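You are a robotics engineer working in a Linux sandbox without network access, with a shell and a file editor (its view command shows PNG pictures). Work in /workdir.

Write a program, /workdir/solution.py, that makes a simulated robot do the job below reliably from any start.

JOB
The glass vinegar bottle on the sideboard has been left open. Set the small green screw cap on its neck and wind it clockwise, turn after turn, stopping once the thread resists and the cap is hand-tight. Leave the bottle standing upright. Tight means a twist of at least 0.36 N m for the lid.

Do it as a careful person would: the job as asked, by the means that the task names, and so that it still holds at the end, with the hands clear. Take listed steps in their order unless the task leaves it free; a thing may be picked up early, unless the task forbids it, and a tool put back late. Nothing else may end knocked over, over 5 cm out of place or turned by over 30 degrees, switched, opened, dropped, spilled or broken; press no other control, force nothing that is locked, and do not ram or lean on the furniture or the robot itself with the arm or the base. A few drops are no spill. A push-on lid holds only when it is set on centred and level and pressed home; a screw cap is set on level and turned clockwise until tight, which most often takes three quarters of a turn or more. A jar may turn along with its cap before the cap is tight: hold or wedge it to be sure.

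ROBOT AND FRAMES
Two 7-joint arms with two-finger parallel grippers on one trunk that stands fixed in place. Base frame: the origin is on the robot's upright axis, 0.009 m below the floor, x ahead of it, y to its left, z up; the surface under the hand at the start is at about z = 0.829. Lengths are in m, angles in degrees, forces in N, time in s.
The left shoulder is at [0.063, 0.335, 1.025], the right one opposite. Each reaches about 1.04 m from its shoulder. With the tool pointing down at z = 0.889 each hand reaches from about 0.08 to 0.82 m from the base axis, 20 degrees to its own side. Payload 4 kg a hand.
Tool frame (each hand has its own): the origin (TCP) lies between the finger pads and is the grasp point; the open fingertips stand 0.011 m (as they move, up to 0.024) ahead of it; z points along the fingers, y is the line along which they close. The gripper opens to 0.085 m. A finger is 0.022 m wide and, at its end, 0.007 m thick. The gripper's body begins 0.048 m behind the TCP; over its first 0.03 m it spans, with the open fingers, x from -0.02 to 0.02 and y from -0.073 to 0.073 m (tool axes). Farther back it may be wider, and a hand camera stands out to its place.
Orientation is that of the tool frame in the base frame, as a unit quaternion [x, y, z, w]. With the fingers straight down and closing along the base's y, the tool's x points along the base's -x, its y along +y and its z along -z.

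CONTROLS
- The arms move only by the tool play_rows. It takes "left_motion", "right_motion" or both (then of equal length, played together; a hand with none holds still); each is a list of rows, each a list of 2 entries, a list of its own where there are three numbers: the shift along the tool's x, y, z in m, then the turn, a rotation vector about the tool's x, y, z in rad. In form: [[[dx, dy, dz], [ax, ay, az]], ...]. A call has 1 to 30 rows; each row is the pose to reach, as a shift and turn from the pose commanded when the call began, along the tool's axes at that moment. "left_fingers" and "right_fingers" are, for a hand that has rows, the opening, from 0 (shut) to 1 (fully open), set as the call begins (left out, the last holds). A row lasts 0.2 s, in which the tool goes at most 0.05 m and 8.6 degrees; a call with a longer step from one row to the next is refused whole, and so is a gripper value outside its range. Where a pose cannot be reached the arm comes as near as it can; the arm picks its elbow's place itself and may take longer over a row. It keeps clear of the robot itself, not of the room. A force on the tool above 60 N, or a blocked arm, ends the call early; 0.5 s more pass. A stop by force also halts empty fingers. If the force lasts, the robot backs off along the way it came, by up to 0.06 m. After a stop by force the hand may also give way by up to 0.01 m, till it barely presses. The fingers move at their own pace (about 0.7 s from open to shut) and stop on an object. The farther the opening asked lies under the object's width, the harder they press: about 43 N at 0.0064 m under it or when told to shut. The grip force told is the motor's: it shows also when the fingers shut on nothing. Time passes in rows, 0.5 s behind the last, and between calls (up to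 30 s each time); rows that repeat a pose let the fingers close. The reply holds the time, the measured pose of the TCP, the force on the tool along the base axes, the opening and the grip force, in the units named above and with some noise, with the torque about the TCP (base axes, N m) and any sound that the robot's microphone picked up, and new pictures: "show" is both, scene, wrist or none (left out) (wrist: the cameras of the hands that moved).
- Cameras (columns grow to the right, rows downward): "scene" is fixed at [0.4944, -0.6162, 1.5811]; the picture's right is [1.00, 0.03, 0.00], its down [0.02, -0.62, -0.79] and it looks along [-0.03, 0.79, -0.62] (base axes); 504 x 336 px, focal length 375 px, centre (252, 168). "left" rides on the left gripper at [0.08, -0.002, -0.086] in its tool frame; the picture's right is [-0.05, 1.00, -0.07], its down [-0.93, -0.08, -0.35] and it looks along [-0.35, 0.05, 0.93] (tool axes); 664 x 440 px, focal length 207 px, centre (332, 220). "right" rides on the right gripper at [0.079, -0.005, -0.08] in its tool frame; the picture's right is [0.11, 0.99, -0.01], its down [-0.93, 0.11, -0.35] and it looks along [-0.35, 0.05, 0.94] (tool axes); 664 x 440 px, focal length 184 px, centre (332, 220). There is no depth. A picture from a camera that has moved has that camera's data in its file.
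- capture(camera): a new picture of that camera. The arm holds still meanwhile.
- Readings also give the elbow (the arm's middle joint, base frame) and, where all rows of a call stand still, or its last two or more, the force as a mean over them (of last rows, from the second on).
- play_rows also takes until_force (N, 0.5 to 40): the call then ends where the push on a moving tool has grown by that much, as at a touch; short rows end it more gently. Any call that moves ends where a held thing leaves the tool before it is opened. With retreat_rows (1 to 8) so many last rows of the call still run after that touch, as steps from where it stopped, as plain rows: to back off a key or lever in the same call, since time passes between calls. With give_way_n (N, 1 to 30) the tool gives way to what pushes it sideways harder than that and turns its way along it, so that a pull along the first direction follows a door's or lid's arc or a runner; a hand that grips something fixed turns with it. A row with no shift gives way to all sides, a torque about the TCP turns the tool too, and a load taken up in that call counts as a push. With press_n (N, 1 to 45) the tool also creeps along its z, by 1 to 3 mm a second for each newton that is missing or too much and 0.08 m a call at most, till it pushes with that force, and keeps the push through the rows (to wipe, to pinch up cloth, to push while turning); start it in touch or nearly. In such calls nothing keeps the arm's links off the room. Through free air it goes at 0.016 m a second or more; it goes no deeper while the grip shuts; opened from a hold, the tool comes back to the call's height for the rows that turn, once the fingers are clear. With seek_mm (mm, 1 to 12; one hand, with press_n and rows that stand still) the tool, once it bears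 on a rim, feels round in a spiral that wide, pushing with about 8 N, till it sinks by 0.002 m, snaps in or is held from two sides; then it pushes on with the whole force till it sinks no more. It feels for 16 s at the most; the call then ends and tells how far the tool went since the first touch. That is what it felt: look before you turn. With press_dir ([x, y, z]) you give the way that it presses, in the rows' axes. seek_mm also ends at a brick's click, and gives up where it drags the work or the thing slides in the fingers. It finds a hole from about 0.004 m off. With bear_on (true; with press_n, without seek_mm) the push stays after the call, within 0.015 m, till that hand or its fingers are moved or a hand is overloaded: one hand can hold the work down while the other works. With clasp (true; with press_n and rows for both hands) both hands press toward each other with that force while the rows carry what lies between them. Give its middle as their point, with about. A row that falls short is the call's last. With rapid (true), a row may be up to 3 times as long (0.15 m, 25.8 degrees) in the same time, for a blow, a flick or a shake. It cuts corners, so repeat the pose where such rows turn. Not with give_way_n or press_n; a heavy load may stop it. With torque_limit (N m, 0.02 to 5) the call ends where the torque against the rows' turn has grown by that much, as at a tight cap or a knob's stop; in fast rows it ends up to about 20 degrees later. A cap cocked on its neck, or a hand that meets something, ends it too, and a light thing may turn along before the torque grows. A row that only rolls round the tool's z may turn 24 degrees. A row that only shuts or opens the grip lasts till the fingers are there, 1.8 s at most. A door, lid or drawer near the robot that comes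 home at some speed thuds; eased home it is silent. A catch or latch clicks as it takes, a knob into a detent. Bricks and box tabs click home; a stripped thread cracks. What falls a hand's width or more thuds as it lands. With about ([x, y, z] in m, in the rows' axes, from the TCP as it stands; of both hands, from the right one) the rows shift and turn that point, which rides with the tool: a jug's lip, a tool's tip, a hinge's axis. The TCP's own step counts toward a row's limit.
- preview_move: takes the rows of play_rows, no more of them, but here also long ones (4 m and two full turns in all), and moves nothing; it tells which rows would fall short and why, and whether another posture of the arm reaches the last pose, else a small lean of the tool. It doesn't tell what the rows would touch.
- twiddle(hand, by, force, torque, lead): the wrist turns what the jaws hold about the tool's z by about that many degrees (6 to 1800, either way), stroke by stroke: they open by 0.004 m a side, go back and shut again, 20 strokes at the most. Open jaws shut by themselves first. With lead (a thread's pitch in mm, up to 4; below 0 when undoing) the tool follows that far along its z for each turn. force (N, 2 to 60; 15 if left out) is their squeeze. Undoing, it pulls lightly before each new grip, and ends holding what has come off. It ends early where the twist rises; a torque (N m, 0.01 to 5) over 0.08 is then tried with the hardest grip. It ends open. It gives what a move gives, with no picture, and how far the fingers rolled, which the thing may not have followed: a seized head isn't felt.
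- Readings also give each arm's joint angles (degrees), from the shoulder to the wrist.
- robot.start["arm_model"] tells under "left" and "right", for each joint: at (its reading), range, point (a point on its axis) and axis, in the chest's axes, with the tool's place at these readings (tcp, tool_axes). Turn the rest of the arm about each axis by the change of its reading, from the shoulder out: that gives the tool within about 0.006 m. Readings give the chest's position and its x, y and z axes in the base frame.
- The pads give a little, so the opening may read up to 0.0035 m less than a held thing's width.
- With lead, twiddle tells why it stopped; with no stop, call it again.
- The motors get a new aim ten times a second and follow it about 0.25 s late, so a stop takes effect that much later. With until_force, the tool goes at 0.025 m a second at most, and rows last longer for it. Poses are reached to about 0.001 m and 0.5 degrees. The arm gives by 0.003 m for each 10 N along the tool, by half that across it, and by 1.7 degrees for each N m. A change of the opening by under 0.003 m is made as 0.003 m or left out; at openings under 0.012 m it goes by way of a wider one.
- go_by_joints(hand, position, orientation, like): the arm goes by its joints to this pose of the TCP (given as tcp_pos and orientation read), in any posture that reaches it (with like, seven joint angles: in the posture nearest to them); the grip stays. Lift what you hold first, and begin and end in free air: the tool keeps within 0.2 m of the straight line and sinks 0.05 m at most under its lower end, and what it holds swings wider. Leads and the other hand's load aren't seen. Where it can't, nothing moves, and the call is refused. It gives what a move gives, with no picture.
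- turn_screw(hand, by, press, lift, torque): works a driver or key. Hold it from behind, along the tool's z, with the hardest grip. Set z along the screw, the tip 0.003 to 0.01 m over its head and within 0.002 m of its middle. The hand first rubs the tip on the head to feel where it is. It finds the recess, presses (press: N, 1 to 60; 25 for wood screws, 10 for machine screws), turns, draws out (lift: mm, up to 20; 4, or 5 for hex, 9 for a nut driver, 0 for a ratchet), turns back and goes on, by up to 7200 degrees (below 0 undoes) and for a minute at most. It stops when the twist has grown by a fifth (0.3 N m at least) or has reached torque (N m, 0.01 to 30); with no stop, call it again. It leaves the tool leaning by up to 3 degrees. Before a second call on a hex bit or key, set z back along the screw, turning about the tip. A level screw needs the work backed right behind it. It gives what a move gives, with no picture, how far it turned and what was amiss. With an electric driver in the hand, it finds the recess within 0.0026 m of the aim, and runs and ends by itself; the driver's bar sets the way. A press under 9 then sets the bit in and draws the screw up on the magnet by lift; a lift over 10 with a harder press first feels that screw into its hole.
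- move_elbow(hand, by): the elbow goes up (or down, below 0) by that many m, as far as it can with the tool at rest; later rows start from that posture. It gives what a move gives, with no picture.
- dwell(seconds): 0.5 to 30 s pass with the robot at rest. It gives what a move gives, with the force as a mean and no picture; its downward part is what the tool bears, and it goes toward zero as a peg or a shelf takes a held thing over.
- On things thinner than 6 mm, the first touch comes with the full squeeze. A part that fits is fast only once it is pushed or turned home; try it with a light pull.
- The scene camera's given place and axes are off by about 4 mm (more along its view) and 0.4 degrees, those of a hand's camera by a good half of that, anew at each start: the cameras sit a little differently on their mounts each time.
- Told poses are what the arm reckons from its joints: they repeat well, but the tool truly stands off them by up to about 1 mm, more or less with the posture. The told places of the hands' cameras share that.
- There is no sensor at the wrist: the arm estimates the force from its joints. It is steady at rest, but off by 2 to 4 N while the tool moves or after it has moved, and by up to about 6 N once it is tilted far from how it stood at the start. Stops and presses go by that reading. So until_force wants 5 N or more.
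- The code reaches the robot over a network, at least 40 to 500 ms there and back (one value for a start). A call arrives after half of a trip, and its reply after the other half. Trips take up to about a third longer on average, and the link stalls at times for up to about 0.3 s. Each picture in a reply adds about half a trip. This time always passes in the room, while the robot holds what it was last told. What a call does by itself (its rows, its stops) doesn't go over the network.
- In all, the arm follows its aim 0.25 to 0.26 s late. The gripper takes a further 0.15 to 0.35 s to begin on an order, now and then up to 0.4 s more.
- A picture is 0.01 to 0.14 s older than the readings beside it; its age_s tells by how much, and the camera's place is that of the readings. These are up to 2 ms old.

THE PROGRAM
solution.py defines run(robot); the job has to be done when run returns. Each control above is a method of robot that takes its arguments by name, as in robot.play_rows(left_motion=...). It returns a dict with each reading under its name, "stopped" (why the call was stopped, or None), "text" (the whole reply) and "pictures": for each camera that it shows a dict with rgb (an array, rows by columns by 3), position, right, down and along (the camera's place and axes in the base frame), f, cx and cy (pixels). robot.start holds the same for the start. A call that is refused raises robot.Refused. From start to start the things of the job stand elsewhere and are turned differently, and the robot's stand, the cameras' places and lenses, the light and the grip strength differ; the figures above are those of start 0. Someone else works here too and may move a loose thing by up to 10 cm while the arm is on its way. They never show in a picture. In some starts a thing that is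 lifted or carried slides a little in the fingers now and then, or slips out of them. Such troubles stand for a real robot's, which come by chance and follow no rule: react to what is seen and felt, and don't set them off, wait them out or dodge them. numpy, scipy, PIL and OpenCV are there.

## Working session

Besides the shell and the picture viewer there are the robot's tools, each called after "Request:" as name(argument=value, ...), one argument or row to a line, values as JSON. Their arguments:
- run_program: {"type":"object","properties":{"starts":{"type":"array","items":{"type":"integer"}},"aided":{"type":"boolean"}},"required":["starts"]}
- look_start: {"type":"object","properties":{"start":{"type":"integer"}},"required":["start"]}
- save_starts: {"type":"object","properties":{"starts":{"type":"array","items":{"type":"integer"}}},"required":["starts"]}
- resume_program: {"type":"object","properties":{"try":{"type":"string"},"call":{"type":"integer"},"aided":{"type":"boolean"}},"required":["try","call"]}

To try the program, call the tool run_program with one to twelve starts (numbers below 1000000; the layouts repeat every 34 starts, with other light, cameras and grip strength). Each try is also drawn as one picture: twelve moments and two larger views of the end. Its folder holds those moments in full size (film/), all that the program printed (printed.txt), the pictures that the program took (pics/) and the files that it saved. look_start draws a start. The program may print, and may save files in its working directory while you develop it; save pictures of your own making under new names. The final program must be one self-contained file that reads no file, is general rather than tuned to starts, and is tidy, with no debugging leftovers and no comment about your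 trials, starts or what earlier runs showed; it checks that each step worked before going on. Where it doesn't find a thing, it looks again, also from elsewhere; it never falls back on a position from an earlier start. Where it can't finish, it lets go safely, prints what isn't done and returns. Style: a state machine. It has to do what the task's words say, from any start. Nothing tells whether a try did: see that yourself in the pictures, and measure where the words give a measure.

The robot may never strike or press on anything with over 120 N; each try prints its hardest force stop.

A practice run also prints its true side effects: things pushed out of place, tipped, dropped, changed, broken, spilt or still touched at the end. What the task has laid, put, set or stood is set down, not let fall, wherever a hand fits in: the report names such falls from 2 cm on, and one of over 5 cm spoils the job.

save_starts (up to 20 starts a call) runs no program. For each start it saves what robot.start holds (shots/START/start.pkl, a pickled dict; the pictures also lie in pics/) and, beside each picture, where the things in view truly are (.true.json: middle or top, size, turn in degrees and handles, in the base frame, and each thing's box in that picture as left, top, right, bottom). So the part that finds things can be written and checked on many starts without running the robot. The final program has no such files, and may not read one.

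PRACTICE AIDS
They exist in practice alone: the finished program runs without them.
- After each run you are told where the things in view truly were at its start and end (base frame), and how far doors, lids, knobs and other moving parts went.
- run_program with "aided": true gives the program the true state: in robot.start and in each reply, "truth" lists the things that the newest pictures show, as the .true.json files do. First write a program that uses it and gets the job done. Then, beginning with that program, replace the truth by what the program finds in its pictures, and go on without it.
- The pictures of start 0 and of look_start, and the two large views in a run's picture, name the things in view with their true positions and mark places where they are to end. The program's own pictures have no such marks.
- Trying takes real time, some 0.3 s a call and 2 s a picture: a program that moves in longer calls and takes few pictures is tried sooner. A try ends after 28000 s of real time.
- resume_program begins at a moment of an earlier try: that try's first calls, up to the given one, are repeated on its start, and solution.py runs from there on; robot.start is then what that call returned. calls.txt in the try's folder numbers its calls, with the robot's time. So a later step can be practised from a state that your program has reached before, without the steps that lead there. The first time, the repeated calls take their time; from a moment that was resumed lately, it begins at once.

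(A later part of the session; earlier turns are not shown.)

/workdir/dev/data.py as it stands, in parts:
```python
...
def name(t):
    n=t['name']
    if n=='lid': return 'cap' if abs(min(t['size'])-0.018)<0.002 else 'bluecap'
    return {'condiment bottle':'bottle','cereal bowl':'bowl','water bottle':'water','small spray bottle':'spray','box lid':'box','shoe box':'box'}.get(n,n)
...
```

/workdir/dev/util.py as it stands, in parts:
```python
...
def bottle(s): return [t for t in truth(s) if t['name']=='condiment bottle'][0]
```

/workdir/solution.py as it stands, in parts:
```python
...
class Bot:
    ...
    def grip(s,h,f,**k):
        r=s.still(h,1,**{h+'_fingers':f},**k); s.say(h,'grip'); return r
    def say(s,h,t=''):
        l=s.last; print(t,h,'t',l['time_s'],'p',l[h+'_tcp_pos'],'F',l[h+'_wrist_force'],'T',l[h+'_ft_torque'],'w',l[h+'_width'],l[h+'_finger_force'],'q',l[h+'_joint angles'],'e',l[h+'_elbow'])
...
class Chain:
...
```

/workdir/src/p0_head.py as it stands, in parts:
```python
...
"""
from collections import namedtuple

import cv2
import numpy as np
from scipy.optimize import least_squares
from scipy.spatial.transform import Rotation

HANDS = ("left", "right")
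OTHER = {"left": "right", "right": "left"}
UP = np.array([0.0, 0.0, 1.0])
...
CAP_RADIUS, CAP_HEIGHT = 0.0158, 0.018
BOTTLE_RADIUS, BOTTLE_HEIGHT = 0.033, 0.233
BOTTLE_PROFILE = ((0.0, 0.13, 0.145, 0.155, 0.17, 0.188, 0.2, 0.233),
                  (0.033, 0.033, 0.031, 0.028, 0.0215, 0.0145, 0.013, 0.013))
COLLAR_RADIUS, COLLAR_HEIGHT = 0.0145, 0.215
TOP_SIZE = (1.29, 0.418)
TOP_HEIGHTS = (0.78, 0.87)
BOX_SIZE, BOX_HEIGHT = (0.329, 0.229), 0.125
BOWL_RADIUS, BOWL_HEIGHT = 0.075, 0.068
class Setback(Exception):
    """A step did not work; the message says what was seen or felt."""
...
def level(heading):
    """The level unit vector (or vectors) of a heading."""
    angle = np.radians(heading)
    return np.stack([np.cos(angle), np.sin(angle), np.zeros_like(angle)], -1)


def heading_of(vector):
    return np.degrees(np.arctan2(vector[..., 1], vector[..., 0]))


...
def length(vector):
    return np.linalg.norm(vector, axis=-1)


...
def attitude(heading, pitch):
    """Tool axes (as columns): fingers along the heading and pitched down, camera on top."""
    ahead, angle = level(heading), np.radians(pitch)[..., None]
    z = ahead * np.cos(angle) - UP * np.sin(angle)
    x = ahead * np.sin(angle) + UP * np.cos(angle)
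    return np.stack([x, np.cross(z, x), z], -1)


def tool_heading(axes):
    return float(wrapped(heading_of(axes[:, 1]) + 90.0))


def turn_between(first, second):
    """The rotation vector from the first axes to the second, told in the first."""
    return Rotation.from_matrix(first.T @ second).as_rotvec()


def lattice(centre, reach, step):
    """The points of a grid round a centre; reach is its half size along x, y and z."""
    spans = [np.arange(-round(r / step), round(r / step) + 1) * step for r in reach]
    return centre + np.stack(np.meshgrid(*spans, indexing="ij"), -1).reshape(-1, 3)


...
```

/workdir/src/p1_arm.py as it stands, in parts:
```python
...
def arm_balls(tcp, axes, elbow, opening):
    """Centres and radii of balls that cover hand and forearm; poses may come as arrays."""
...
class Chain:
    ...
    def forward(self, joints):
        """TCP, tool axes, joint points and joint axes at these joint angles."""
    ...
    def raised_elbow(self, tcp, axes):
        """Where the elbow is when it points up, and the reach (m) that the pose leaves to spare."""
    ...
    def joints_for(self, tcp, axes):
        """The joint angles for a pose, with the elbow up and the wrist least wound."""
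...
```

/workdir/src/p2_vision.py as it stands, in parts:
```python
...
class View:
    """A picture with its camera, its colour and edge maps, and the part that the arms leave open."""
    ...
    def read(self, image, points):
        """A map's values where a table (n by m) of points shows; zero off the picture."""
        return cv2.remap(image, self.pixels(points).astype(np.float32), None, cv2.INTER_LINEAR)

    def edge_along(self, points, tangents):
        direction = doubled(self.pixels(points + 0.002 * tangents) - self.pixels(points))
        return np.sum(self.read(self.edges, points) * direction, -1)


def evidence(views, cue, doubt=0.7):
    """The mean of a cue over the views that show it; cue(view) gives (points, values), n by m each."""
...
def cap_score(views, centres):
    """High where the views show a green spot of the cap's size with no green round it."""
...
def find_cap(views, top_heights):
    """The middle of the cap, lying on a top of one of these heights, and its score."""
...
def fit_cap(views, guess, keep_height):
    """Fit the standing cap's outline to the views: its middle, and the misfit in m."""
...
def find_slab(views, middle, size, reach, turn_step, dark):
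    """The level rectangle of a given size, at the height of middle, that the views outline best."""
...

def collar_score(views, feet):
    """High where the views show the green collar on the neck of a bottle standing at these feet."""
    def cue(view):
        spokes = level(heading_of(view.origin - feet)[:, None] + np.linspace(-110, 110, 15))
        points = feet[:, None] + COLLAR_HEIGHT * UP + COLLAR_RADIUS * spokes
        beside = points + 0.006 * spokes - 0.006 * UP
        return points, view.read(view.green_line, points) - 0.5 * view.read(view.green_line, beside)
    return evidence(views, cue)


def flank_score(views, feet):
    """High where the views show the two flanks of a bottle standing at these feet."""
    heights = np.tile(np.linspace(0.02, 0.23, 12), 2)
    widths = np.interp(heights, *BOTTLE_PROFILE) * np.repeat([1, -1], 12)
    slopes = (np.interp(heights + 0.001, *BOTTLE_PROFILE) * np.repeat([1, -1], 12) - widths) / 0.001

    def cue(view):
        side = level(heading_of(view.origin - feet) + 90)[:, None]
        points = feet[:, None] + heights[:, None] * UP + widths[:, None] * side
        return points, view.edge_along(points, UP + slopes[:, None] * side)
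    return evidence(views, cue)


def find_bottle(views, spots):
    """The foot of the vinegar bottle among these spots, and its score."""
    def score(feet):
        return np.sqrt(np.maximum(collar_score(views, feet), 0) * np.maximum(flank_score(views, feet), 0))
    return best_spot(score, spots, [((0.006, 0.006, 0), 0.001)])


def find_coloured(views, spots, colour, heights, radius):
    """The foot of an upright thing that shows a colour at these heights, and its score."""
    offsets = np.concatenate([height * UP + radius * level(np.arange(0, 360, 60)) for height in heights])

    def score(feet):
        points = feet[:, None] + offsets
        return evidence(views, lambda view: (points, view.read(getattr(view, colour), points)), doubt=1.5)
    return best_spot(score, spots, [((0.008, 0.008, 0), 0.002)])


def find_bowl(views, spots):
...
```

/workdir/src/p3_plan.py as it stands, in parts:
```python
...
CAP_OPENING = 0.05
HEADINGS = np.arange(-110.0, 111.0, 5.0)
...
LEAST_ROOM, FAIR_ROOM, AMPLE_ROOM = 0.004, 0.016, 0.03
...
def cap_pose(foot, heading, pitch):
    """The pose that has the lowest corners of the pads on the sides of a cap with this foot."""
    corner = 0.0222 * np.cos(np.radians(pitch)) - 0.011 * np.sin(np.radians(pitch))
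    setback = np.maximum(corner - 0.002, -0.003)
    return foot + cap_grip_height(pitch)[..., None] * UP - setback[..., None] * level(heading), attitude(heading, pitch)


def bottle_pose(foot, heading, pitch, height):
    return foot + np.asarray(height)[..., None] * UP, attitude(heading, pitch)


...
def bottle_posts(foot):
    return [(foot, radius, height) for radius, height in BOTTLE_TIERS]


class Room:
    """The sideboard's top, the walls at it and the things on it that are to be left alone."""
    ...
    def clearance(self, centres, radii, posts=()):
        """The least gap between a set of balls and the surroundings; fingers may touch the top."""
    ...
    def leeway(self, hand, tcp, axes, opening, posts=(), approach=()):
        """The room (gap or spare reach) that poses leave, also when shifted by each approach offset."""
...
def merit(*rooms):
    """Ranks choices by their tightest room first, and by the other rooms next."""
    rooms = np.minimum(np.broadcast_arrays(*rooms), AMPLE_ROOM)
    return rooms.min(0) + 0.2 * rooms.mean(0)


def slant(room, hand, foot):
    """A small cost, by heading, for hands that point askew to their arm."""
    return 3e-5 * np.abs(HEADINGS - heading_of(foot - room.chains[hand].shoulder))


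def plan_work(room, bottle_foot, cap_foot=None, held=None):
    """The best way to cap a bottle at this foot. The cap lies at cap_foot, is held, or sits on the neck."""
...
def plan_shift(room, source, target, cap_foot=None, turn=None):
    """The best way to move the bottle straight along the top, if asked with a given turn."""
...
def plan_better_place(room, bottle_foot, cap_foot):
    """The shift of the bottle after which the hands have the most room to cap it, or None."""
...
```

```bash
cd /workdir && python3 - <<'E'
import re
p='src/p2_vision.py'; s=open(p).read()
i=s.index('def collar_score')
s=s[:i]+'''def collar_score(views, feet):
    """High where the views show the green collar on the neck of a bottle standing at these feet."""
    def cue(view):
        spokes = level(heading_of(view.origin - feet)[:, None] + np.linspace(-110, 110, 15))
        points = feet[:, None] + COLLAR_HEIGHT * UP + COLLAR_RADIUS * spokes
        beside = points + 0.006 * spokes - 0.006 * UP
        return points, (view.read(view.green_line, points) - 0.5 * view.read(view.green_line, beside)
                        - view.read(view.blue, points))
    return evidence(views, cue)


def flank_score(views, feet):
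    """High where the views show the two flanks of a bottle standing at these feet."""
    heights = np.tile(np.linspace(0.02, 0.23, 12), 2)
    widths = np.interp(heights, *BOTTLE_PROFILE) * np.repeat([1, -1], 12)
    slopes = (np.interp(heights + 0.001, *BOTTLE_PROFILE) * np.repeat([1, -1], 12) - widths) / 0.001

    def cue(view):
        side = level(heading_of(view.origin - feet) + 90)[:, None]
        points = feet[:, None] + heights[:, None] * UP + widths[:, None] * side
        return points, view.edge_along(points, UP + slopes[:, None] * side)
    return evidence(views, cue)


def bottle_score(views, feet):
    return np.sqrt(np.maximum(collar_score(views, feet), 0) * np.maximum(flank_score(views, feet), 0))


def colour_score(views, feet, colour, heights):
    """High where an upright thing standing at these feet shows a colour at these heights."""
    points = feet[:, None] + np.concatenate([height * UP + 0.009 * level(np.arange(0, 360, 60)) for height in heights])
    return evidence(views, lambda view: (points, view.read(getattr(view, colour), points)), doubt=1.5)


def water_bottle_score(views, feet):
    return colour_score(views, feet, "blue", [0.21])


def spray_bottle_score(views, feet):
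    return colour_score(views, feet, "orange", [0.02, 0.06, 0.1, 0.13, 0.16])


def bowl_score(views, feet):
    """High where the views show a round rim that is bright within."""
    spokes = level(np.arange(0, 360, 20))
    rim = feet[:, None] + BOWL_HEIGHT * UP + BOWL_RADIUS * spokes

    def cue(view):
        step = view.read(view.bright, rim - 0.008 * spokes) - view.read(view.bright, rim + 0.008 * spokes)
        return rim + 0.008 * spokes, np.clip(step / 0.5, -1, 1)
    return evidence(views, cue, doubt=1.5)


def locate(score, views, spots):
    """The middle of the peak of a score among spots on the top, and the peak's height."""
    spots = lattice(spots[score(views, spots).argmax()], (0.02, 0.02, 0), 0.001)
    values = score(views, spots)
    weights = np.maximum(values - 0.9 * values.max(), 0) + 1e-12
    return weights @ spots / weights.sum(), float(values.max())
'''
open(p,'w').write(s)
p='src/p0_head.py'; s=open(p).read()
s=s.replace("from collections import namedtuple\n","from collections import namedtuple\nfrom enum import Enum, auto\n")
s=s.replace("from scipy.spatial.transform","from scipy.sparse.csgraph import dijkstra\nfrom scipy.spatial.transform")
open(p,'w').write(s)
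E
cat > src/p4_body.py <<'E'

# ---------------------------------------------------------------- moving

ROW_STEP, ROW_TURN, ROWS_PER_CALL = 0.036, 7.0, 30
TRAVEL_ROOM, CRUISE_HEIGHT = 0.06, 0.31


def shifted(pose, offset):
    return pose[0] + offset, pose[1]


def backed(pose, distance):
    return shifted(pose, -distance * pose[1][:, 2])


def straight(first, last, step=ROW_STEP):
    """Poses along the straight way between two poses, a row apart."""
    turn = turn_between(first[1], last[1])
    count = int(max(length(last[0] - first[0]) / step, np.degrees(length(turn)) / ROW_TURN)) + 1
    return [(first[0] + part * (last[0] - first[0]), first[1] @ Rotation.from_rotvec(part * turn).as_matrix())
            for part in np.arange(1, count + 1) / count]


def rest_pose(hand):
    side = 1.0 if hand == "left" else -1.0
    return np.array([0.45, 0.34 * side, 1.25]), attitude(8.0 * side, 45.0)


class Body:
    """The robot's arms and cameras, with the newest readings."""

    def __init__(self, robot):
        self.robot, self.readings = robot, dict(robot.start)
        chest = np.array(robot.start["chest position"])
        self.chains = {hand: Chain(robot.start["arm_model"][hand], chest) for hand in HANDS}

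    def call(self, control, **arguments):
        try:
            reply = getattr(self.robot, control)(**arguments)
        except self.robot.Refused as refusal:
            raise Setback(f"{control} was refused: {refusal}") from refusal
        self.readings.update(reply)
        return reply

    def reading(self, hand, name):
        return np.array(self.readings[f"{hand}_{name}"], float)

    def pose(self, hand):
        return self.reading(hand, "tcp_pos"), Rotation.from_quat(self.reading(hand, "orientation")).as_matrix()

    def balls(self, hand):
        return arm_balls(*self.pose(hand), self.reading(hand, "elbow"), self.reading(hand, "width"))

    def view(self, picture):
        return View(picture, [self.balls(hand) for hand in HANDS])

    def look(self, camera):
        return self.view(self.call("capture", camera=camera)["pictures"][camera])

    def play(self, hand, poses, **options):
        """Go through poses, one a row; tell why the robot stopped early, if it did."""
        tcp, axes = self.pose(hand)
        for first in range(0, len(poses), ROWS_PER_CALL):
            batch = poses[first:first + ROWS_PER_CALL]
            rows = [[((to - tcp) @ axes).tolist(), turn_between(axes, turned).tolist()] for to, turned in batch]
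            stopped = self.call("play_rows", **{f"{hand}_motion": rows}, **options)["stopped"]
            if stopped:
                return stopped
            tcp, axes = batch[-1]
        return None

    def follow(self, hand, poses, tolerance):
        """Go through poses in free air, and correct the last until it is met within the tolerance."""
        goal = poses[-1]
        for _ in range(4):
            stopped = self.play(hand, poses)
            if stopped:
                raise Setback(f"the {hand} arm was stopped: {stopped}")
            tcp, axes = self.pose(hand)
            miss = max(length(goal[0] - tcp), 0.08 * length(turn_between(axes, goal[1])))
            if miss < tolerance:
                return
            poses = straight((tcp, axes), goal) + [goal]
        if miss > tolerance + 0.002:
            raise Setback(f"the {hand} arm fell short by {1000 * miss:.0f} mm")

    def glide(self, hand, goal, step=0.02, tolerance=0.003):
        self.follow(hand, straight(self.pose(hand), goal, step) + [goal], tolerance)

    def set_fingers(self, hand, opening):
        """Open or shut the fingers, and tell the width at which they came to rest."""
        self.play(hand, [self.pose(hand)], **{f"{hand}_fingers": opening / FULL_OPENING})
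        for _ in range(4):
            width = float(self.reading(hand, "width"))
            if abs(width - opening) < 0.003 or self.reading(hand, "finger_force") > 15 and opening < width:
                break
            self.call("dwell", seconds=0.5)
        return float(self.reading(hand, "width"))

    def swing(self, hand, postures, goal):
        """Go through these postures, joint by joint, to the goal pose."""
        chain, poses = self.chains[hand], [self.pose(hand)]
        postures = [self.reading(hand, "joint angles"), *postures]
        for first, last in zip(postures, postures[1:]):
            for joints in np.linspace(first, last, int(2 * np.abs(last - first).max()) + 2):
                pose = chain.forward(joints)[:2]
                if (length(pose[0] - poses[-1][0]) > 0.7 * ROW_STEP
                        or np.degrees(length(turn_between(poses[-1][1], pose[1]))) > 0.8 * ROW_TURN):
                    poses += straight(poses[-1], pose)
        self.follow(hand, poses[1:] + straight(poses[-1], goal) + [goal], 0.005)

    def travel(self, hand, goal, room, posts):
        """Go to a pose by a short way that keeps clear of the room, these posts and the other arm."""
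        chain, opening = self.chains[hand], self.reading(hand, "width")
        others, other_radii = self.balls(OTHER[hand])
        if len(straight(self.pose(hand), goal, 0.005)) == 1:
            return

        def gaps_along(first, last):
            frames = [chain.forward(joints) for joints in np.linspace(first, last, int(length(last - first) / 3) + 3)]
            tcp, axes, points, _ = map(np.array, zip(*frames))
            centres, radii = arm_balls(tcp, axes, points[:, 3], opening)
            to_arm = (length(centres[:, :, None] - others) - other_radii).min(-1)
            to_rest = (np.minimum(to_arm, centres[..., 2] - room.top.centre[2]) - radii).min(-1)
            return np.minimum(room.clearance(centres, radii, posts), to_rest), length(np.diff(centres, axis=0)).max(-1)

        def cost(first, last):
            gaps, steps = gaps_along(first, last)
            toll = 1 + 20 * np.maximum(1 - gaps / TRAVEL_ROOM, 0) ** 3 + 2e4 * np.maximum(least - gaps, 0)
            return 0.03 + steps @ (toll[1:] + toll[:-1]) / 2

        postures = [self.reading(hand, "joint angles"), chain.joints_for(*goal)]
        direct = gaps_along(*postures)[0]
        least, way = min(direct[0], direct[-1], FAIR_ROOM), [1]
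        if direct.min() < min(direct[0], direct[-1], TRAVEL_ROOM) - 0.003:
            stops = [rest_pose(hand)]
            for pose in (self.pose(hand), goal):
                rise = max(room.top.centre[2] + CRUISE_HEIGHT - pose[0][2], 0.06)
                stops += [shifted(pose, part * rise * UP - back * level(tool_heading(pose[1])))
                          for part, back in ((0.5, 0), (1, 0), (0.5, 0.06), (1, 0.1), (1.5, 0.05))]
            postures += [chain.joints_for(*stop) for stop in stops if chain.raised_elbow(*stop)[1] > 0]
            costs = [[cost(first, last) if i < j else 0 for j, last in enumerate(postures)]
                     for i, first in enumerate(postures)]
            before = dijkstra(np.array(costs), directed=False, indices=0, return_predecessors=True)[1]
            while before[way[0]] > 0:
                way.insert(0, before[way[0]])
        tightest = min(gaps_along(postures[i], postures[j])[0].min() for i, j in zip([0, *way], way))
        if tightest < min(least - 0.005, 0):
            raise Setback(f"there is no free way for the {hand} arm")
        self.swing(hand, [postures[index] for index in way], goal)
E
cat > src/p5_scene.py <<'E'


# ---------------------------------------------------------------- what is where

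Bystander = namedtuple("Bystander", "score least tiers")
BYSTANDERS = (Bystander(water_bottle_score, 0.25, ((0.033, 0.165), (0.02, 0.22))),
              Bystander(spray_bottle_score, 0.25, ((0.06, 0.23),)),
              Bystander(bowl_score, 0.3, ((BOWL_RADIUS, BOWL_HEIGHT),)))
CAP_SEEN, BOTTLE_SEEN, TOP_SEEN, BOX_SEEN = 0.3, 0.2, 0.35, 0.2


class Scene:
    """Where the sideboard and the things on it are, as read from a set of views."""

    def __init__(self, chains, views):
        self.chains = chains
        cap, score = find_cap(views, np.arange(*TOP_HEIGHTS, 0.004))
        if score < CAP_SEEN:
            raise Setback("the cap is not in sight")
        cap, _ = fit_cap([view for view in views if cap_score([view], cap[None])[0] > 0.4], cap, keep_height=False)
        self.cap = cap - CAP_HEIGHT / 2 * UP
        self.top, score = find_slab(views, self.cap, TOP_SIZE, reach=1.3, turn_step=1, dark=1.0)
        if score < TOP_SEEN:
            raise Setback("the sideboard's top is not in sight")
        box, score = find_slab(views, self.top.centre + BOX_HEIGHT * UP, BOX_SIZE, reach=0.8, turn_step=2, dark=0.0)
        self.box = box if score > BOX_SEEN else None
        self.bottle, score = locate(bottle_score, views, self.top.spots(0.025, 0.005))
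        if score < BOTTLE_SEEN:
            raise Setback("the vinegar bottle is not in sight")
        self.bystanders = {}
        for kind in BYSTANDERS:
            foot, score = locate(kind.score, views, self.top.spots(0.025, 0.01))
            if score > kind.least:
                self.bystanders[kind] = foot

    def room(self):
        posts = [(foot, *tier) for kind, foot in self.bystanders.items() for tier in kind.tiers]
        return Room(self.chains, self.top, self.box, posts)

    def set_height(self, height):
        """Take over a closer measure of the top's height."""
        self.top = self.top._replace(centre=np.r_[self.top.centre[:2], height])
        self.bottle = np.r_[self.bottle[:2], height]

    def spots_near(self, place, step):
        spots = self.top.spots(0.02, step)
        return spots[length((spots - place)[:, :2]) < 0.15]

    def follow_bottle(self, views):
        """Find the bottle anew, and tell how far it is from where it was taken to be."""
        foot, score = locate(bottle_score, views, self.spots_near(self.bottle, 0.003))
        if score < BOTTLE_SEEN:
            raise Setback("the bottle is not where it was")
        moved, self.bottle = length(foot - self.bottle), foot
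        return moved
E
cat > src/p6_job.py <<'E'


# ---------------------------------------------------------------- the job

MOST_SETBACKS = 12
MOVED = 0.012
STAND_OFF = 0.08
LEAST_SINK = 0.007
THREAD_LEAD = 0.0032
AIMED_TWIST = 0.62
ARM_GIVE = 1.7


class State(Enum):
    SURVEY = auto()
    PLAN = auto()
    MOVE_BOTTLE = auto()
    PICK_CAP = auto()
    HOLD_BOTTLE = auto()
    SEAT_CAP = auto()
    WIND = auto()
    LET_GO = auto()
    RETURN_BOTTLE = auto()
    CHECK = auto()
    RECOVER = auto()
    DONE = auto()


class Job:
    """The state machine: each state is a method that does its step, checks it and names the next state."""

    def __init__(self, robot):
        self.body = Body(robot)
        self.first_views = [self.body.view(picture) for picture in robot.start["pictures"].values()]
        self.scene = self.work = self.shift = self.cap_grip = None
        self.first_shift = None

    def run(self):
        state = State.SURVEY
        while state is not State.DONE:
            try:
                state = getattr(self, state.name.lower())()
            except Setback as setback:
                print(f"{state.name}: {setback}")
                return

    # ---- shared steps

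    def travel(self, hand, goal):
        posts = bottle_posts(self.scene.bottle)
        self.body.travel(hand, goal, self.scene.room(), posts)

    def park(self, hand):
        self.travel(hand, rest_pose(hand))

    def look_over(self, place):
        hand, pose = plan_viewpoint(self.scene.room(), place)
        self.park(OTHER[hand])
        self.travel(hand, pose)
        return self.body.look(hand)

    def take_bottle(self, grip, witnesses=()):
        """Grip the bottle; tell False, without touching it, if it has been moved."""
        body, scene = self.body, self.scene
        pose = bottle_pose(scene.bottle, *grip[1:])
        self.travel(grip.hand, shifted(backed(pose, STAND_OFF), 0.08 * UP))
        views = [body.look(grip.hand)]
        if scene.follow_bottle(views) > MOVED:
            return False
        body.glide(grip.hand, backed(bottle_pose(scene.bottle, *grip[1:]), STAND_OFF))
        views += [body.look(camera) for camera in (grip.hand, *witnesses)]
        if scene.follow_bottle(views) > MOVED:
            return False
        body.glide(grip.hand, bottle_pose(scene.bottle, *grip[1:]), step=0.01, tolerance=0.001)
        if abs(body.set_fingers(grip.hand, 0.0) - 2 * BOTTLE_RADIUS) > 0.008:
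            raise Setback("the fingers did not close on the bottle")
        return True

    def leave_bottle(self, hand):
        self.body.set_fingers(hand, FULL_OPENING)
        self.body.glide(hand, backed(self.body.pose(hand), STAND_OFF), step=0.012)

    def carry_bottle(self, shift):
        body, scene, hand = self.body, self.scene, shift.take.hand
        self.park(OTHER[hand])
        body.set_fingers(hand, FULL_OPENING)
        if not self.take_bottle(shift.take):
            return False
        goal = bottle_pose(np.r_[shift.target[:2], scene.bottle[2]], *shift.leave[1:])
        body.glide(hand, shifted(body.pose(hand), 0.008 * UP), step=0.004)
        body.glide(hand, shifted(goal, 0.008 * UP), step=0.01)
        body.glide(hand, goal, step=0.002)
        scene.bottle = goal[0] - shift.leave.height * UP
        self.leave_bottle(hand)
        return True

    def neck_pose(self, rise, back=0.0):
        heading = self.work.stroke[0]
        foot = self.scene.bottle + (BOTTLE_HEIGHT + rise) * UP - back * level(heading)
        return cap_pose(foot, heading, self.work.pick.pitch)

    def twist_readings(self, count):
        holder, winder = self.work.hold.hand, self.work.pick.hand
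        readings = []
        for _ in range(count):
            self.body.call("dwell", seconds=0.5)
            readings.append((-tool_heading(self.body.pose(holder)[1]) / ARM_GIVE,
                             -self.body.reading(holder, "ft_torque")[2], self.body.reading(winder, "ft_torque")[2]))
        return np.mean(readings, 0)

    # ---- states

    def survey(self):
        body, views = self.body, self.first_views
        for hand in HANDS:
            rest = rest_pose(hand)
            for pose in ((rest[0] * (1, 0.42, 1), attitude(-tool_heading(rest[1]), 45.0)), rest):
                body.swing(hand, [body.chains[hand].joints_for(*pose)], pose)
                views.append(body.look(hand))
        self.scene = Scene(body.chains, views)
        views += [self.look_over(place) for place in (self.scene.cap, self.scene.bottle)]
        self.scene = Scene(body.chains, views)
        return State.PLAN

    def plan(self):
        scene, room = self.scene, self.scene.room()
        if self.cap_grip:
            self.work = plan_work(room, scene.bottle, held=self.cap_grip)
            return State.HOLD_BOTTLE
        self.work = plan_work(room, scene.bottle, scene.cap)
        if self.work.room < FAIR_ROOM:
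            self.shift = plan_better_place(room, scene.bottle, scene.cap)
            if self.shift and self.shift.room > max(self.work.room + 0.004, 0):
                return State.MOVE_BOTTLE
        return State.PICK_CAP

    def move_bottle(self):
        if self.carry_bottle(self.shift):
            self.first_shift = self.first_shift or self.shift
        return State.PLAN

    def pick_cap(self):
        body, scene = self.body, self.scene
        hand, heading, pitch, _ = self.work.pick
        self.park(OTHER[hand])
        body.set_fingers(hand, CAP_OPENING)
        self.travel(hand, shifted(backed(cap_pose(scene.cap, heading, pitch), 0.05), 0.04 * UP))
        views = [body.look(hand)]
        cap, score = find_cap(views, [scene.top.centre[2]])
        if score < CAP_SEEN:
            raise Setback("the cap is not where it was")
        moved, scene.cap = length((cap - scene.cap)[:2]), cap - CAP_HEIGHT / 2 * UP
        if moved > MOVED:
            return State.PLAN
        body.glide(hand, shifted(cap_pose(scene.cap, heading, pitch), 0.028 * UP))
        views.append(body.look(hand))
        cap, misfit = fit_cap(views, cap, keep_height=False)
        scene.cap = cap - CAP_HEIGHT / 2 * UP
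        scene.set_height(scene.cap[2])
        body.glide(hand, cap_pose(scene.cap, heading, pitch), step=0.007, tolerance=0.001)
        if abs(body.set_fingers(hand, 0.0) - 2 * CAP_RADIUS) > 0.005:
            raise Setback("the fingers did not close on the cap")
        tcp, axes = body.pose(hand)
        cap, misfit = fit_cap([body.look(hand)], cap, keep_height=True)
        self.cap_grip, self.cap_in_hand = self.work.pick, (cap - tcp) @ axes
        body.glide(hand, shifted(body.pose(hand), 0.04 * UP))
        return State.HOLD_BOTTLE

    def hold_bottle(self):
        winder = self.work.pick.hand
        self.body.set_fingers(self.work.hold.hand, FULL_OPENING)
        self.travel(winder, self.neck_pose(0.07, 0.05))
        if not self.take_bottle(self.work.hold, [winder]):
            return State.PLAN
        return State.SEAT_CAP

    def seat_cap(self):
        body, scene, hand = self.body, self.scene, self.work.pick.hand
        body.glide(hand, self.neck_pose(0.008, 0.04))
        view = body.look(hand)
        tcp, axes = body.pose(hand)
        cap, misfit = fit_cap([view], tcp + axes @ self.cap_in_hand, keep_height=True)
        self.cap_in_hand = (cap - tcp) @ axes
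        scene.bottle, score = locate(collar_score, [view], scene.bottle[None])
        above = scene.bottle + (BOTTLE_HEIGHT + CAP_HEIGHT / 2 + 0.008) * UP
        body.glide(hand, (tcp + above - cap, axes), step=0.01, tolerance=0.0006)
        start = body.pose(hand)
        body.play(hand, [start] * 12, press_n=8, press_dir=(-UP @ axes).tolist())
        sunk = start[0][2] - body.pose(hand)[0][2] - 0.008
        if sunk < LEAST_SINK:
            raise Setback(f"the cap sank only {1000 * sunk:.0f} mm onto the neck")
        return State.WIND

    def wind(self):
        body, hand, pitch = self.body, self.work.pick.hand, self.work.pick.pitch
        first, last = self.work.stroke
        tcp, axes = body.pose(hand)
        foot = tcp + axes @ (self.cap_in_hand * (1, 0, 1)) - CAP_HEIGHT / 2 * UP
        turned, slack = 0.0, self.twist_readings(4)
        while turned < 900:
            heading, twist = first, 0.0
            while heading > last + 1:
                step = min(np.clip((AIMED_TWIST + 0.05 - twist) / 0.03, 3, 15), heading - last)
                spin = Rotation.from_rotvec(-np.radians(step) * UP).as_matrix()
                tcp, axes = body.pose(hand)
                sink = THREAD_LEAD * step / 360 * UP
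                body.play(hand, straight((tcp, axes), (foot + spin @ (tcp - foot) - sink, spin @ axes)))
                heading, turned, foot = heading - step, turned + step, foot - sink
                readings = self.twist_readings(2) - slack
                twist = readings[:2].mean()
                if twist > AIMED_TWIST:
                    return State.LET_GO
            body.set_fingers(hand, CAP_OPENING)
            body.glide(hand, cap_pose(foot, first, pitch), tolerance=0.001)
            slack = self.twist_readings(3)
            if abs(body.set_fingers(hand, 0.0) - 2 * CAP_RADIUS) > 0.005:
                raise Setback("the fingers did not close on the cap")
        raise Setback("the thread does not take hold")

    def let_go(self):
        body, winder = self.body, self.work.pick.hand
        body.set_fingers(winder, CAP_OPENING)
        body.glide(winder, backed(body.pose(winder), 0.06))
        self.cap_grip = None
        self.park(winder)
        self.leave_bottle(OTHER[winder])
        return State.RETURN_BOTTLE if self.first_shift else State.CHECK

    def return_bottle(self):
        first = self.first_shift
        shift = plan_shift(self.scene.room(), self.scene.bottle, first.source, turn=first.take.heading - first.leave.heading)
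        self.carry_bottle(shift)
        return State.CHECK

    def check(self):
        for hand in HANDS:
            self.park(hand)
        return State.DONE


def run(robot):
    Job(robot).run()
E
cat >> src/p3_plan.py <<'E'

def plan_viewpoint(room, place):
    """The hand, and its pose above all the things, from which a place on the top is seen best."""
    distances, best = np.arange(0.12, 0.7, 0.04)[:, None], (-np.inf, None)
    tcp = np.r_[place[:2], room.top.centre[2] + 0.32] - distances[..., None] * level(HEADINGS)
    axes = attitude(HEADINGS, np.full_like(distances, 45.0))
    for hand in HANDS:
        value = merit(room.leeway(hand, tcp, axes, FULL_OPENING) - 0.03) - 0.02 * distances - slant(room, hand, place)
        choice = np.unravel_index(value.argmax(), value.shape)
        best = max(best, (value[choice], (hand, (tcp[choice], axes[choice]))), key=lambda entry: entry[0])
    return best[1]

E
cat > dev/hooks.py <<'E'


# ---- dev hooks (not part of the final program)
import pickle as _pk, time as _tm, traceback as _tb, builtins as _bi
_LOG=open('log.txt','w'); _N=[0]; _CN=[0]; _T={}; _JOB=[None]
def _log(*a): _bi.print(*a,file=_LOG); _LOG.flush()
def print(*a): _bi.print(*a); _log('PRINT',*a)
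def _r(x,n=1): return np.round(np.asarray(x,float),n).tolist()
def _name(t):
    n=t['name']
    if n=='lid': return 'cap' if abs(min(t['size'])-0.018)<0.0025 else 'bluecap'
    return {'condiment bottle':'bottle','cereal bowl':'bowl','water bottle':'water_bottle','small spray bottle':'spray_bottle','shoe box':'box'}.get(n,n)
def _take(r):
    for t in r.get('truth') or []:
        if 'size' in t:
            n=_name(t)
            if n in _T and n not in('cap',) and 'socks' not in n and length(np.subtract(t['centre'],_T[n]['centre']))>0.004: _log('   TRUTH moved',n,_T[n]['centre'],'->',t['centre'],'tilt',t.get('tilt'))
            _T[n]=t
def _err(n,p,dz=0):
    if n not in _T or p is None: return '?'
    t=np.r_[_T[n]['centre'][:2],_T[n]['foot_top_z'][0] if not dz else _T[n]['centre'][2]]
    return _r(1000*(p-t))
_call=Body.call
def _c(s,control,**k):
    t=_tm.process_time()
    try: r=_call(s,control,**k)
    finally: _CN[0]+=1
    _take(r)
    if control=='capture':
        c=k['camera']; f=f'snap{_N[0]:02d}_{c}_{_JOB[0].statename}.pkl'; _N[0]+=1
        _pk.dump({'pic':r['pictures'][c],'truth':dict(_T),'state':{a:b for a,b in s.readings.items() if a not in('pictures','truth')}},open(f,'wb'))
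        _log('  #%d'%_CN[0],f,*([_T['cap']['centre'],'tilt',_T['cap'].get('tilt'),'yaw',_T['cap'].get('yaw')] if 'cap' in _T else []))
    elif control!='dwell':
        h=k.get('hand') or ('left' if 'left_motion' in k else 'right'); p,R=s.pose(h); e=s.chains[h].raised_elbow(p,R)
        _log('  #%d t%.0f'%(_CN[0],s.readings['time_s']),h[0].upper(),len(k.get(h+'_motion',[])),{a:(round(b,2) if isinstance(b,float) else b) for a,b in k.items() if 'motion' not in a and a not in('press_dir','hand','position','orientation','like')} or '',_r(p,4),'hd %.1f p %.1f'%(tool_heading(R),-np.degrees(np.arcsin(R[2,2]))),'w %.1f'%(1000*s.reading(h,'width')),'F',_r(s.reading(h,'wrist_force')),'elb %.0f sp %.0f'%(1000*length(e[0]-s.reading(h,'elbow')),1000*e[1]),_r(s.reading(h,'joint angles'),0))
    if control!='capture':
        x=[l for l in r['text'].split('\n') if l.strip() and not l.startswith(('left_','right_','chest','time_s','left joints','right joints','truth'))]
        if x or r.get('stopped'): _log('   TEXT',r.get('stopped'),x)
    return r
Body.call=_c
def _wrapstate(n):
    f=getattr(Job,n)
    def g(s):
        s.statename=n; _JOB[0]=s; t=_tm.process_time(); _log('STATE',n,'#%d'%_CN[0])
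        _pk.dump({k:(v if k!='scene' else None) for k,v in s.__dict__.items() if k in()},open('/dev/null','wb'))
        try: return f(s)
        finally: _log('  cpu %.1f'%(_tm.process_time()-t))
    setattr(Job,n,g)
for _s in State:
    if hasattr(Job,_s.name.lower()): _wrapstate(_s.name.lower())
def _wrap(name,say,owner=None):
    f=getattr(owner,name) if owner else globals()[name]
    def g(*a,**k):
        r=f(*a,**k)
        try: _log('  >',name,say(r,*a,**k))
        except Exception as e: _log('  > hook error',name,e)
        return r
    setattr(owner,name,g) if owner else globals().__setitem__(name,g)
def _g(x): return '%s%d/%d/%d'%(x.hand[0].upper(),x.heading,x.pitch,x.height*1000)
def _w(x): return 'room %.0f pick %s hold %s stroke %d..%d'%(x.room*1000,_g(x.pick),_g(x.hold),*x.stroke)
def _sh(x): return x and 'room %.0f %s %s -> %s %s'%(x.room*1000,_g(x.take),_r(x.source,3),_g(x.leave),_r(x.target,3))
_wrap('locate',lambda r,sc,v,sp,*a,**k:'%s n%d %s score %.2f err %s'%(sc.__name__,len(v),_r(r[0],4),r[1],_err({'collar':'bottle','capped_bottle':'bottle'}.get(sc.__name__[:-6],sc.__name__[:-6]),r[0])))
_wrap('find_cap',lambda r,v,*a,**k:'n%d %s score %.2f err %s'%(len(v),r[0] is not None and _r(r[0],4),r[1],_err('cap',r[0],1)))
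_wrap('fit_cap',lambda r,v,*a,**k:'n%d %s misfit %.2f err %s'%(len(v),_r(r[0],4),1000*r[-1],_err('cap',r[0],1)))
_wrap('find_slab',lambda r,*a,**k:'%s %.0f score %.2f'%(_r(r[0].centre,3),r[0].heading,r[1]))
_wrap('plan_better_place',lambda r,*a,**k:_sh(r))
_wrap('plan',lambda r,s:str(r)+' '+_w(s.work),Job)
_wrap('twist_readings',lambda r,s,n:_r(r,2),Job)
_run=run
def run(robot):
    _take(robot.start); _pk.dump({k:v for k,v in robot.start.items()},open('start.pkl','wb'))
    try: _run(robot)
    except Exception: _log(_tb.format_exc()); raise
    _log('END',{n:(t['centre'],t.get('tilt'),t.get('yaw')) for n,t in _T.items() if n in('cap','bottle')})
E
cat > mk.sh <<'E'
#!/bin/sh
cd /workdir && cat src/p*.py "$@" > solution.py && python3 -m py_compile solution.py && wc -l solution.py
E
chmod +x mk.sh; ./mk.sh dev/hooks.py
```

```text
1134 solution.py
```

Request:
run_program(
  starts=[0],
  aided=true,
)

```text
start 0: the program ran to its end; ended at 96 s after 46 calls; force stops 0; side effects: pantry vinegar bottle is still touched; pantry vinegar bottle/cap is still touched; picture: runs/012_start0/film.png
truly, at the start (base frame, m): condiment bottle middle [0.708, 0.194, 0.946], turned 53.0 degrees; lid middle [0.607, 0.29, 1.039], turned 95.0 degrees; cereal bowl middle [0.432, 0.165, 0.863], turned 131.0 degrees; small spray bottle trigger middle [0.521, 0.447, 1.01], turned to -0.0 degrees (shut 0.0, open 20.0); lid middle [0.539, -0.19, 0.838], turned 90.0 degrees; water bottle middle [0.607, 0.29, 0.936], turned 95.0 degrees; small spray bottle middle [0.515, 0.417, 0.942], turned -100.0 degrees
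truly, at the end (base frame, m): condiment bottle middle [0.708, 0.193, 0.946], turned 52.0 degrees; lid middle [0.708, 0.194, 1.071], turned 148.0 degrees; water bottle middle [0.607, 0.29, 0.936], turned 95.0 degrees; lid middle [0.607, 0.29, 1.039], turned 95.0 degrees; cereal bowl middle [0.432, 0.165, 0.863], turned 131.0 degrees; small spray bottle middle [0.515, 0.417, 0.942], turned -100.0 degrees; top sideboard drawer middle [0.48, -0.1, 0.656], slid to 0.0 (shut 0.0, open 0.308)
truly, parts that move: small spray bottle trigger turns from 0 (shut) to 20 (open) degrees: -0 at the start, -0 to -0 on the way, -0 at the end; top sideboard drawer slides from 0 (shut) to 308 (open) mm: 0 at the start, 0 to 0 on the way, 0 at the end
SEAT_CAP: the cap sank only -0 mm onto the neck
```

```bash
cd /workdir && cut -c1-200 runs/012_start0/log.txt; wc -l src/*
```

```text
STATE survey #0
  #1 t7 L 30  [0.4483, 0.1435, 1.2466] hd -11.0 p 46.4 w 85.1 F [-0.3, -0.9, 0.6] elb 21 sp 87 [22.0, -10.0, -14.0, 94.0, 21.0, 58.0, -30.0]
  #2 t8 L 2  [0.4498, 0.1427, 1.25] hd -8.3 p 45.0 w 85.1 F [0.4, -2.0, 0.8] elb 24 sp 82 [22.0, -11.0, -15.0, 95.0, 21.0, 57.0, -34.0]
  #3 snap00_left_survey.pkl [0.539, -0.19, 0.838] tilt 0 yaw 90.0
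  #4 t10 L 8  [0.4486, 0.3402, 1.25] hd 8.3 p 45.2 w 85.1 F [-1.4, -0.5, -1.0] elb 27 sp 24 [16.0, -19.0, 5.0, 101.0, 18.0, 56.0, -23.0]
  #5 snap01_left_survey.pkl [0.539, -0.19, 0.838] tilt 0 yaw 90.0
  #6 t17 R 30  [0.4488, -0.1433, 1.2467] hd 10.7 p 46.0 w 85.1 F [-1.8, 1.1, -2.4] elb 15 sp 87 [27.0, -10.0, -11.0, 94.0, 23.0, 59.0, -32.0]
  #7 t18 R 2  [0.4496, -0.1431, 1.2501] hd 7.8 p 45.2 w 85.1 F [-2.4, 0.6, -1.3] elb 17 sp 84 [27.0, -11.0, -12.0, 95.0, 23.0, 58.0, -36.0]
  #8 snap02_right_survey.pkl [0.539, -0.19, 0.838] tilt 0 yaw 90.0
  #9 t21 R 8  [0.4505, -0.3404, 1.249] hd -7.5 p 45.1 w 85.1 F [-1.4, -0.2, -2.3] elb 43 sp 24 [21.0, -20.0, 9.0, 101.0, 20.0, 56.0, -24.0]
  #10 snap03_right_survey.pkl [0.539, -0.19, 0.838] tilt 0 yaw 90.0
  > find_cap n7 [0.5393, -0.1891, 0.837] score 0.91 err [0.3, 0.9, -1.0]
  > fit_cap n7 [0.5377, -0.1907, 0.8383] misfit 1.61 err [-1.3, -0.7, 0.3]
  > find_slab [0.548, -0.101, 0.829] 90 score 0.81
  > find_slab [0.535, -0.543, 0.954] 132 score 0.52
  > locate bottle_score n7 [0.7058, 0.1921, 0.8293] score 0.43 err [-2.2, -1.9, 0.3]
  > locate water_bottle_score n7 [0.605, 0.2875, 0.8293] score 0.80 err [-2.0, -2.5, 0.3]
  > locate spray_bottle_score n7 [0.5046, 0.3754, 0.8293] score 0.70 err [-10.4, -41.6, 0.3]
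  > locate bowl_score n7 [0.4325, 0.1636, 0.8293] score 0.75 err [0.5, -1.4, 0.3]
  #11 t29 L 18  [0.4526, -0.1062, 1.1484] hd -44.8 p 45.1 w 85.1 F [-0.2, -0.8, -0.2] elb 19 sp 152 [38.0, 9.0, -14.0, 95.0, 12.0, 32.0, -14.0]
  #12 snap04_left_survey.pkl [0.539, -0.19, 0.838] tilt 0 yaw 90.0
  #13 t34 L 18  [0.4519, 0.3413, 1.2493] hd 7.6 p 45.0 w 85.1 F [-1.0, -1.7, -0.5] elb 32 sp 25 [17.0, -19.0, 6.0, 101.0, 18.0, 56.0, -22.0]
  #14 t39 R 20  [0.614, 0.1152, 1.1475] hd 40.0 p 45.3 w 85.1 F [-2.6, 0.1, -2.7] elb 11 sp 127 [36.0, 26.0, -3.0, 71.0, 0.0, 38.0, 2.0]
  #15 snap05_right_survey.pkl [0.539, -0.19, 0.838] tilt 0 yaw 90.0
  > find_cap n9 [0.5393, -0.1911, 0.835] score 0.92 err [0.3, -1.1, -3.0]
  > fit_cap n8 [0.5372, -0.1905, 0.8384] misfit 1.64 err [-1.8, -0.5, 0.4]
  > find_slab [0.547, -0.1, 0.829] 90 score 0.83
  > find_slab [0.535, -0.542, 0.954] 132 score 0.54
  > locate bottle_score n9 [0.7063, 0.192, 0.8294] score 0.43 err [-1.7, -2.0, 0.4]
  > locate water_bottle_score n9 [0.6055, 0.2877, 0.8294] score 0.82 err [-1.5, -2.3, 0.4]
  > locate spray_bottle_score n9 [0.5064, 0.3768, 0.8294] score 0.71 err [-8.6, -40.2, 0.4]
  > locate bowl_score n9 [0.4325, 0.1632, 0.8294] score 0.71 err [0.5, -1.8, 0.4]
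  cpu 9.2
STATE plan #15
  cpu 0.0
  > plan State.PICK_CAP room 20 pick L-45/55/0 hold R30/20/75 stroke 15..-30
STATE pick_cap #15
  #16 t48 R 20  [0.4499, -0.3407, 1.2487] hd -8.2 p 44.9 w 85.1 F [-1.8, -0.6, -2.6] elb 33 sp 23 [18.0, -20.0, 7.0, 101.0, 19.0, 56.0, -24.0]
  #17 t50 L 1 {'left_fingers': 0.59} [0.452, 0.3409, 1.2493] hd 7.6 p 45.1 w 50.4 F [-1.5, -1.4, -0.2] elb 32 sp 26 [17.0, -19.0, 6.0, 101.0, 18.0, 56.0, -22.0]
  #18 t55 L 23  [0.5182, -0.1697, 0.9381] hd -44.7 p 55.0 w 50.4 F [0.2, -0.3, 0.7] elb 27 sp 175 [44.0, 35.0, -8.0, 89.0, 19.0, 22.0, -19.0]
  #19 snap06_left_pick_cap.pkl [0.539, -0.19, 0.838] tilt 0 yaw 90.0
  > find_cap n1 [0.5319, -0.1914, 0.8384] score 0.59 err [-7.1, -1.4, 0.4]
  #20 t57 L 4  [0.5311, -0.1892, 0.8848] hd -45.1 p 54.9 w 50.4 F [-0.6, 0.1, 0.3] elb 23 sp 185 [45.0, 42.0, -6.0, 88.0, 20.0, 16.0, -20.0]
  #21 snap07_left_pick_cap.pkl [0.539, -0.19, 0.838] tilt 0 yaw 90.0
  > fit_cap n2 [0.5358, -0.1895, 0.8313] misfit 0.14 err [-3.2, 0.5, -6.7]
  #22 t59 L 7  [0.535, -0.1882, 0.8524] hd -45.1 p 54.8 w 50.4 F [-0.6, 0.9, 3.2] elb 17 sp 194 [46.0, 45.0, -4.0, 88.0, 20.0, 12.0, -21.0]
  #23 t60 L 2  [0.5348, -0.1887, 0.8523] hd -45.1 p 54.8 w 50.4 F [-0.4, 1.4, 6.4] elb 16 sp 194 [46.0, 45.0, -3.0, 88.0, 20.0, 12.0, -21.0]
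  #24 t61 L 2  [0.5348, -0.1888, 0.8523] hd -44.7 p 55.0 w 50.4 F [-0.4, 1.3, 8.3] elb 16 sp 192 [46.0, 45.0, -3.0, 88.0, 20.0, 12.0, -21.0]
  #25 t62 L 2  [0.535, -0.1888, 0.8523] hd -45.0 p 54.8 w 50.8 F [-2.2, 3.2, 12.4] elb 17 sp 193 [46.0, 45.0, -4.0, 88.0, 20.0, 12.0, -21.0]
  #26 t64 L 1 {'left_fingers': 0.0} [0.5357, -0.189, 0.8547] hd -44.9 p 54.6 w 31.1 F [-1.7, 3.1, 14.0] elb 17 sp 193 [46.0, 45.0, -3.0, 88.0, 20.0, 12.0, -21.0]
  #27 snap08_left_pick_cap.pkl [0.538, -0.191, 0.838] tilt 0 yaw 89.0
  > fit_cap n1 [0.5353, -0.1913, 0.8313] misfit 0.87 err [-2.7, -0.3, -6.7]
  #28 t66 L 4  [0.5348, -0.1875, 0.883] hd -45.0 p 55.3 w 31.1 F [-0.9, -0.7, -0.4] elb 24 sp 184 [45.0, 43.0, -6.0, 87.0, 19.0, 17.0, -20.0]
  #29 t67 L 2  [0.5351, -0.1894, 0.8939] hd -44.9 p 54.6 w 31.1 F [0.2, -0.3, -0.1] elb 23 sp 183 [45.0, 42.0, -6.0, 87.0, 19.0, 17.0, -20.0]
  cpu 0.2
STATE hold_bottle #29
  #30 t68 R 1 {'right_fingers': 1.0} [0.4498, -0.3405, 1.2488] hd -8.2 p 44.9 w 85.1 F [-1.5, -2.0, -3.0] elb 33 sp 23 [18.0, -20.0, 7.0, 101.0, 19.0, 56.0, -24.0]
  #31 t72 L 19  [0.6582, 0.1781, 1.1528] hd 14.9 p 55.4 w 31.1 F [-0.6, -2.0, -1.5] elb 21 sp 90 [34.0, 22.0, 15.0, 70.0, 16.0, 61.0, -40.0]
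  #32 t78 R 25  [0.6398, 0.1544, 1.0043] hd 30.2 p 20.2 w 85.1 F [-0.9, 0.2, 0.0] elb 30 sp 152 [53.0, 40.0, 12.0, 100.0, -22.0, -29.0, 8.0]
  #33 snap09_right_hold_bottle.pkl [0.661, 0.179, 1.136] tilt 1 yaw 148.0
  > locate bottle_score n1 [0.7183, 0.1969, 0.8223] score 0.44 err [10.3, 2.9, -6.7]
  cpu 0.3
STATE plan #33
  cpu 0.0
  > plan State.HOLD_BOTTLE room 9 pick L-10/55/0 hold R25/20/75 stroke 15..-30
STATE hold_bottle #33
  #34 t79 R 1 {'right_fingers': 1.0} [0.6397, 0.1544, 1.0048] hd 30.0 p 20.1 w 85.1 F [-1.0, 0.2, -0.1] elb 30 sp 152 [53.0, 40.0, 12.0, 100.0, -22.0, -29.0, 8.0]
  #35 t80 L 2  [0.6685, 0.1836, 1.153] hd 15.2 p 54.9 w 31.1 F [-1.1, -1.9, -0.7] elb 21 sp 91 [33.0, 23.0, 16.0, 69.0, 16.0, 61.0, -40.0]
  #36 t82 R 2  [0.6496, 0.1661, 1.0046] hd 25.3 p 19.7 w 85.1 F [-0.8, 0.2, -2.3] elb 65 sp 149 [63.0, 43.0, 23.0, 96.0, -33.0, -25.0, 8.0]
  #37 snap10_right_hold_bottle.pkl [0.672, 0.185, 1.136] tilt 0 yaw 149.0
  > locate bottle_score n1 [0.7183, 0.1959, 0.8223] score 0.44 err [10.3, 1.9, -6.7]
  #38 t84 R 5  [0.6508, 0.1629, 0.9246] hd 24.5 p 20.3 w 85.1 F [-1.5, 0.4, -1.7] elb 60 sp 135 [60.0, 51.0, 18.0, 97.0, -30.0, -34.0, 3.0]
  #39 snap11_right_hold_bottle.pkl [0.672, 0.185, 1.136] tilt 0 yaw 149.0
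  #40 snap12_left_hold_bottle.pkl [0.672, 0.185, 1.136] tilt 0 yaw 149.0
  > locate bottle_score n3 [0.7092, 0.1921, 0.8223] score 0.29 err [1.2, -1.9, -6.7]
  #41 t87 R 9  [0.7091, 0.1924, 0.8971] hd 25.0 p 20.0 w 85.1 F [-4.2, 1.4, -1.2] elb 60 sp 146 [56.0, 59.0, 19.0, 84.0, -30.0, -29.0, 4.0]
  #42 t89 R 1 {'right_fingers': 0.0} [0.7084, 0.1931, 0.8978] hd 25.2 p 19.9 w 65.2 F [-3.2, 4.5, -1.6] elb 58 sp 145 [56.0, 59.0, 18.0, 84.0, -29.0, -29.0, 4.0]
  cpu 0.3
STATE seat_cap #42
  #43 t90 L 5  [0.6692, 0.1812, 1.0908] hd 14.7 p 55.0 w 31.1 F [-0.3, -1.6, -0.5] elb 24 sp 112 [34.0, 24.0, 16.0, 78.0, 17.0, 50.0, -44.0]
  #44 snap13_left_seat_cap.pkl [0.672, 0.182, 1.074] tilt 1 yaw 148.0
  > fit_cap n1 [0.6706, 0.1791, 1.0674] misfit 0.74 err [-1.4, -2.9, -6.6]
  > locate collar_score n1 [0.7063, 0.191, 0.8223] score 0.39 err [-1.7, -2.0, -6.7]
  #45 t92 L 5  [0.7044, 0.1929, 1.0955] hd 14.7 p 55.0 w 31.1 F [-1.1, -0.8, -1.2] elb 23 sp 108 [29.0, 28.0, 15.0, 72.0, 14.0, 52.0, -39.0]
  #46 t96 L 12 {'press_n': 8} [0.7046, 0.193, 1.0878] hd 14.7 p 54.6 w 31.1 F [-2.0, -1.0, 8.0] elb 24 sp 113 [30.0, 28.0, 15.0, 74.0, 14.0, 50.0, -40.0]
  cpu 0.1
PRINT SEAT_CAP: the cap sank only -0 mm onto the neck
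END {'bottle': ([0.708, 0.193, 0.946], 0, 52.0), 'cap': ([0.708, 0.194, 1.071], 1, 148.0)}
   98 src/p0_head.py
   79 src/p1_arm.py
  246 src/p2_vision.py
  190 src/p3_plan.py
  150 src/p4_body.py
   55 src/p5_scene.py
  242 src/p6_job.py
 1060 total
```

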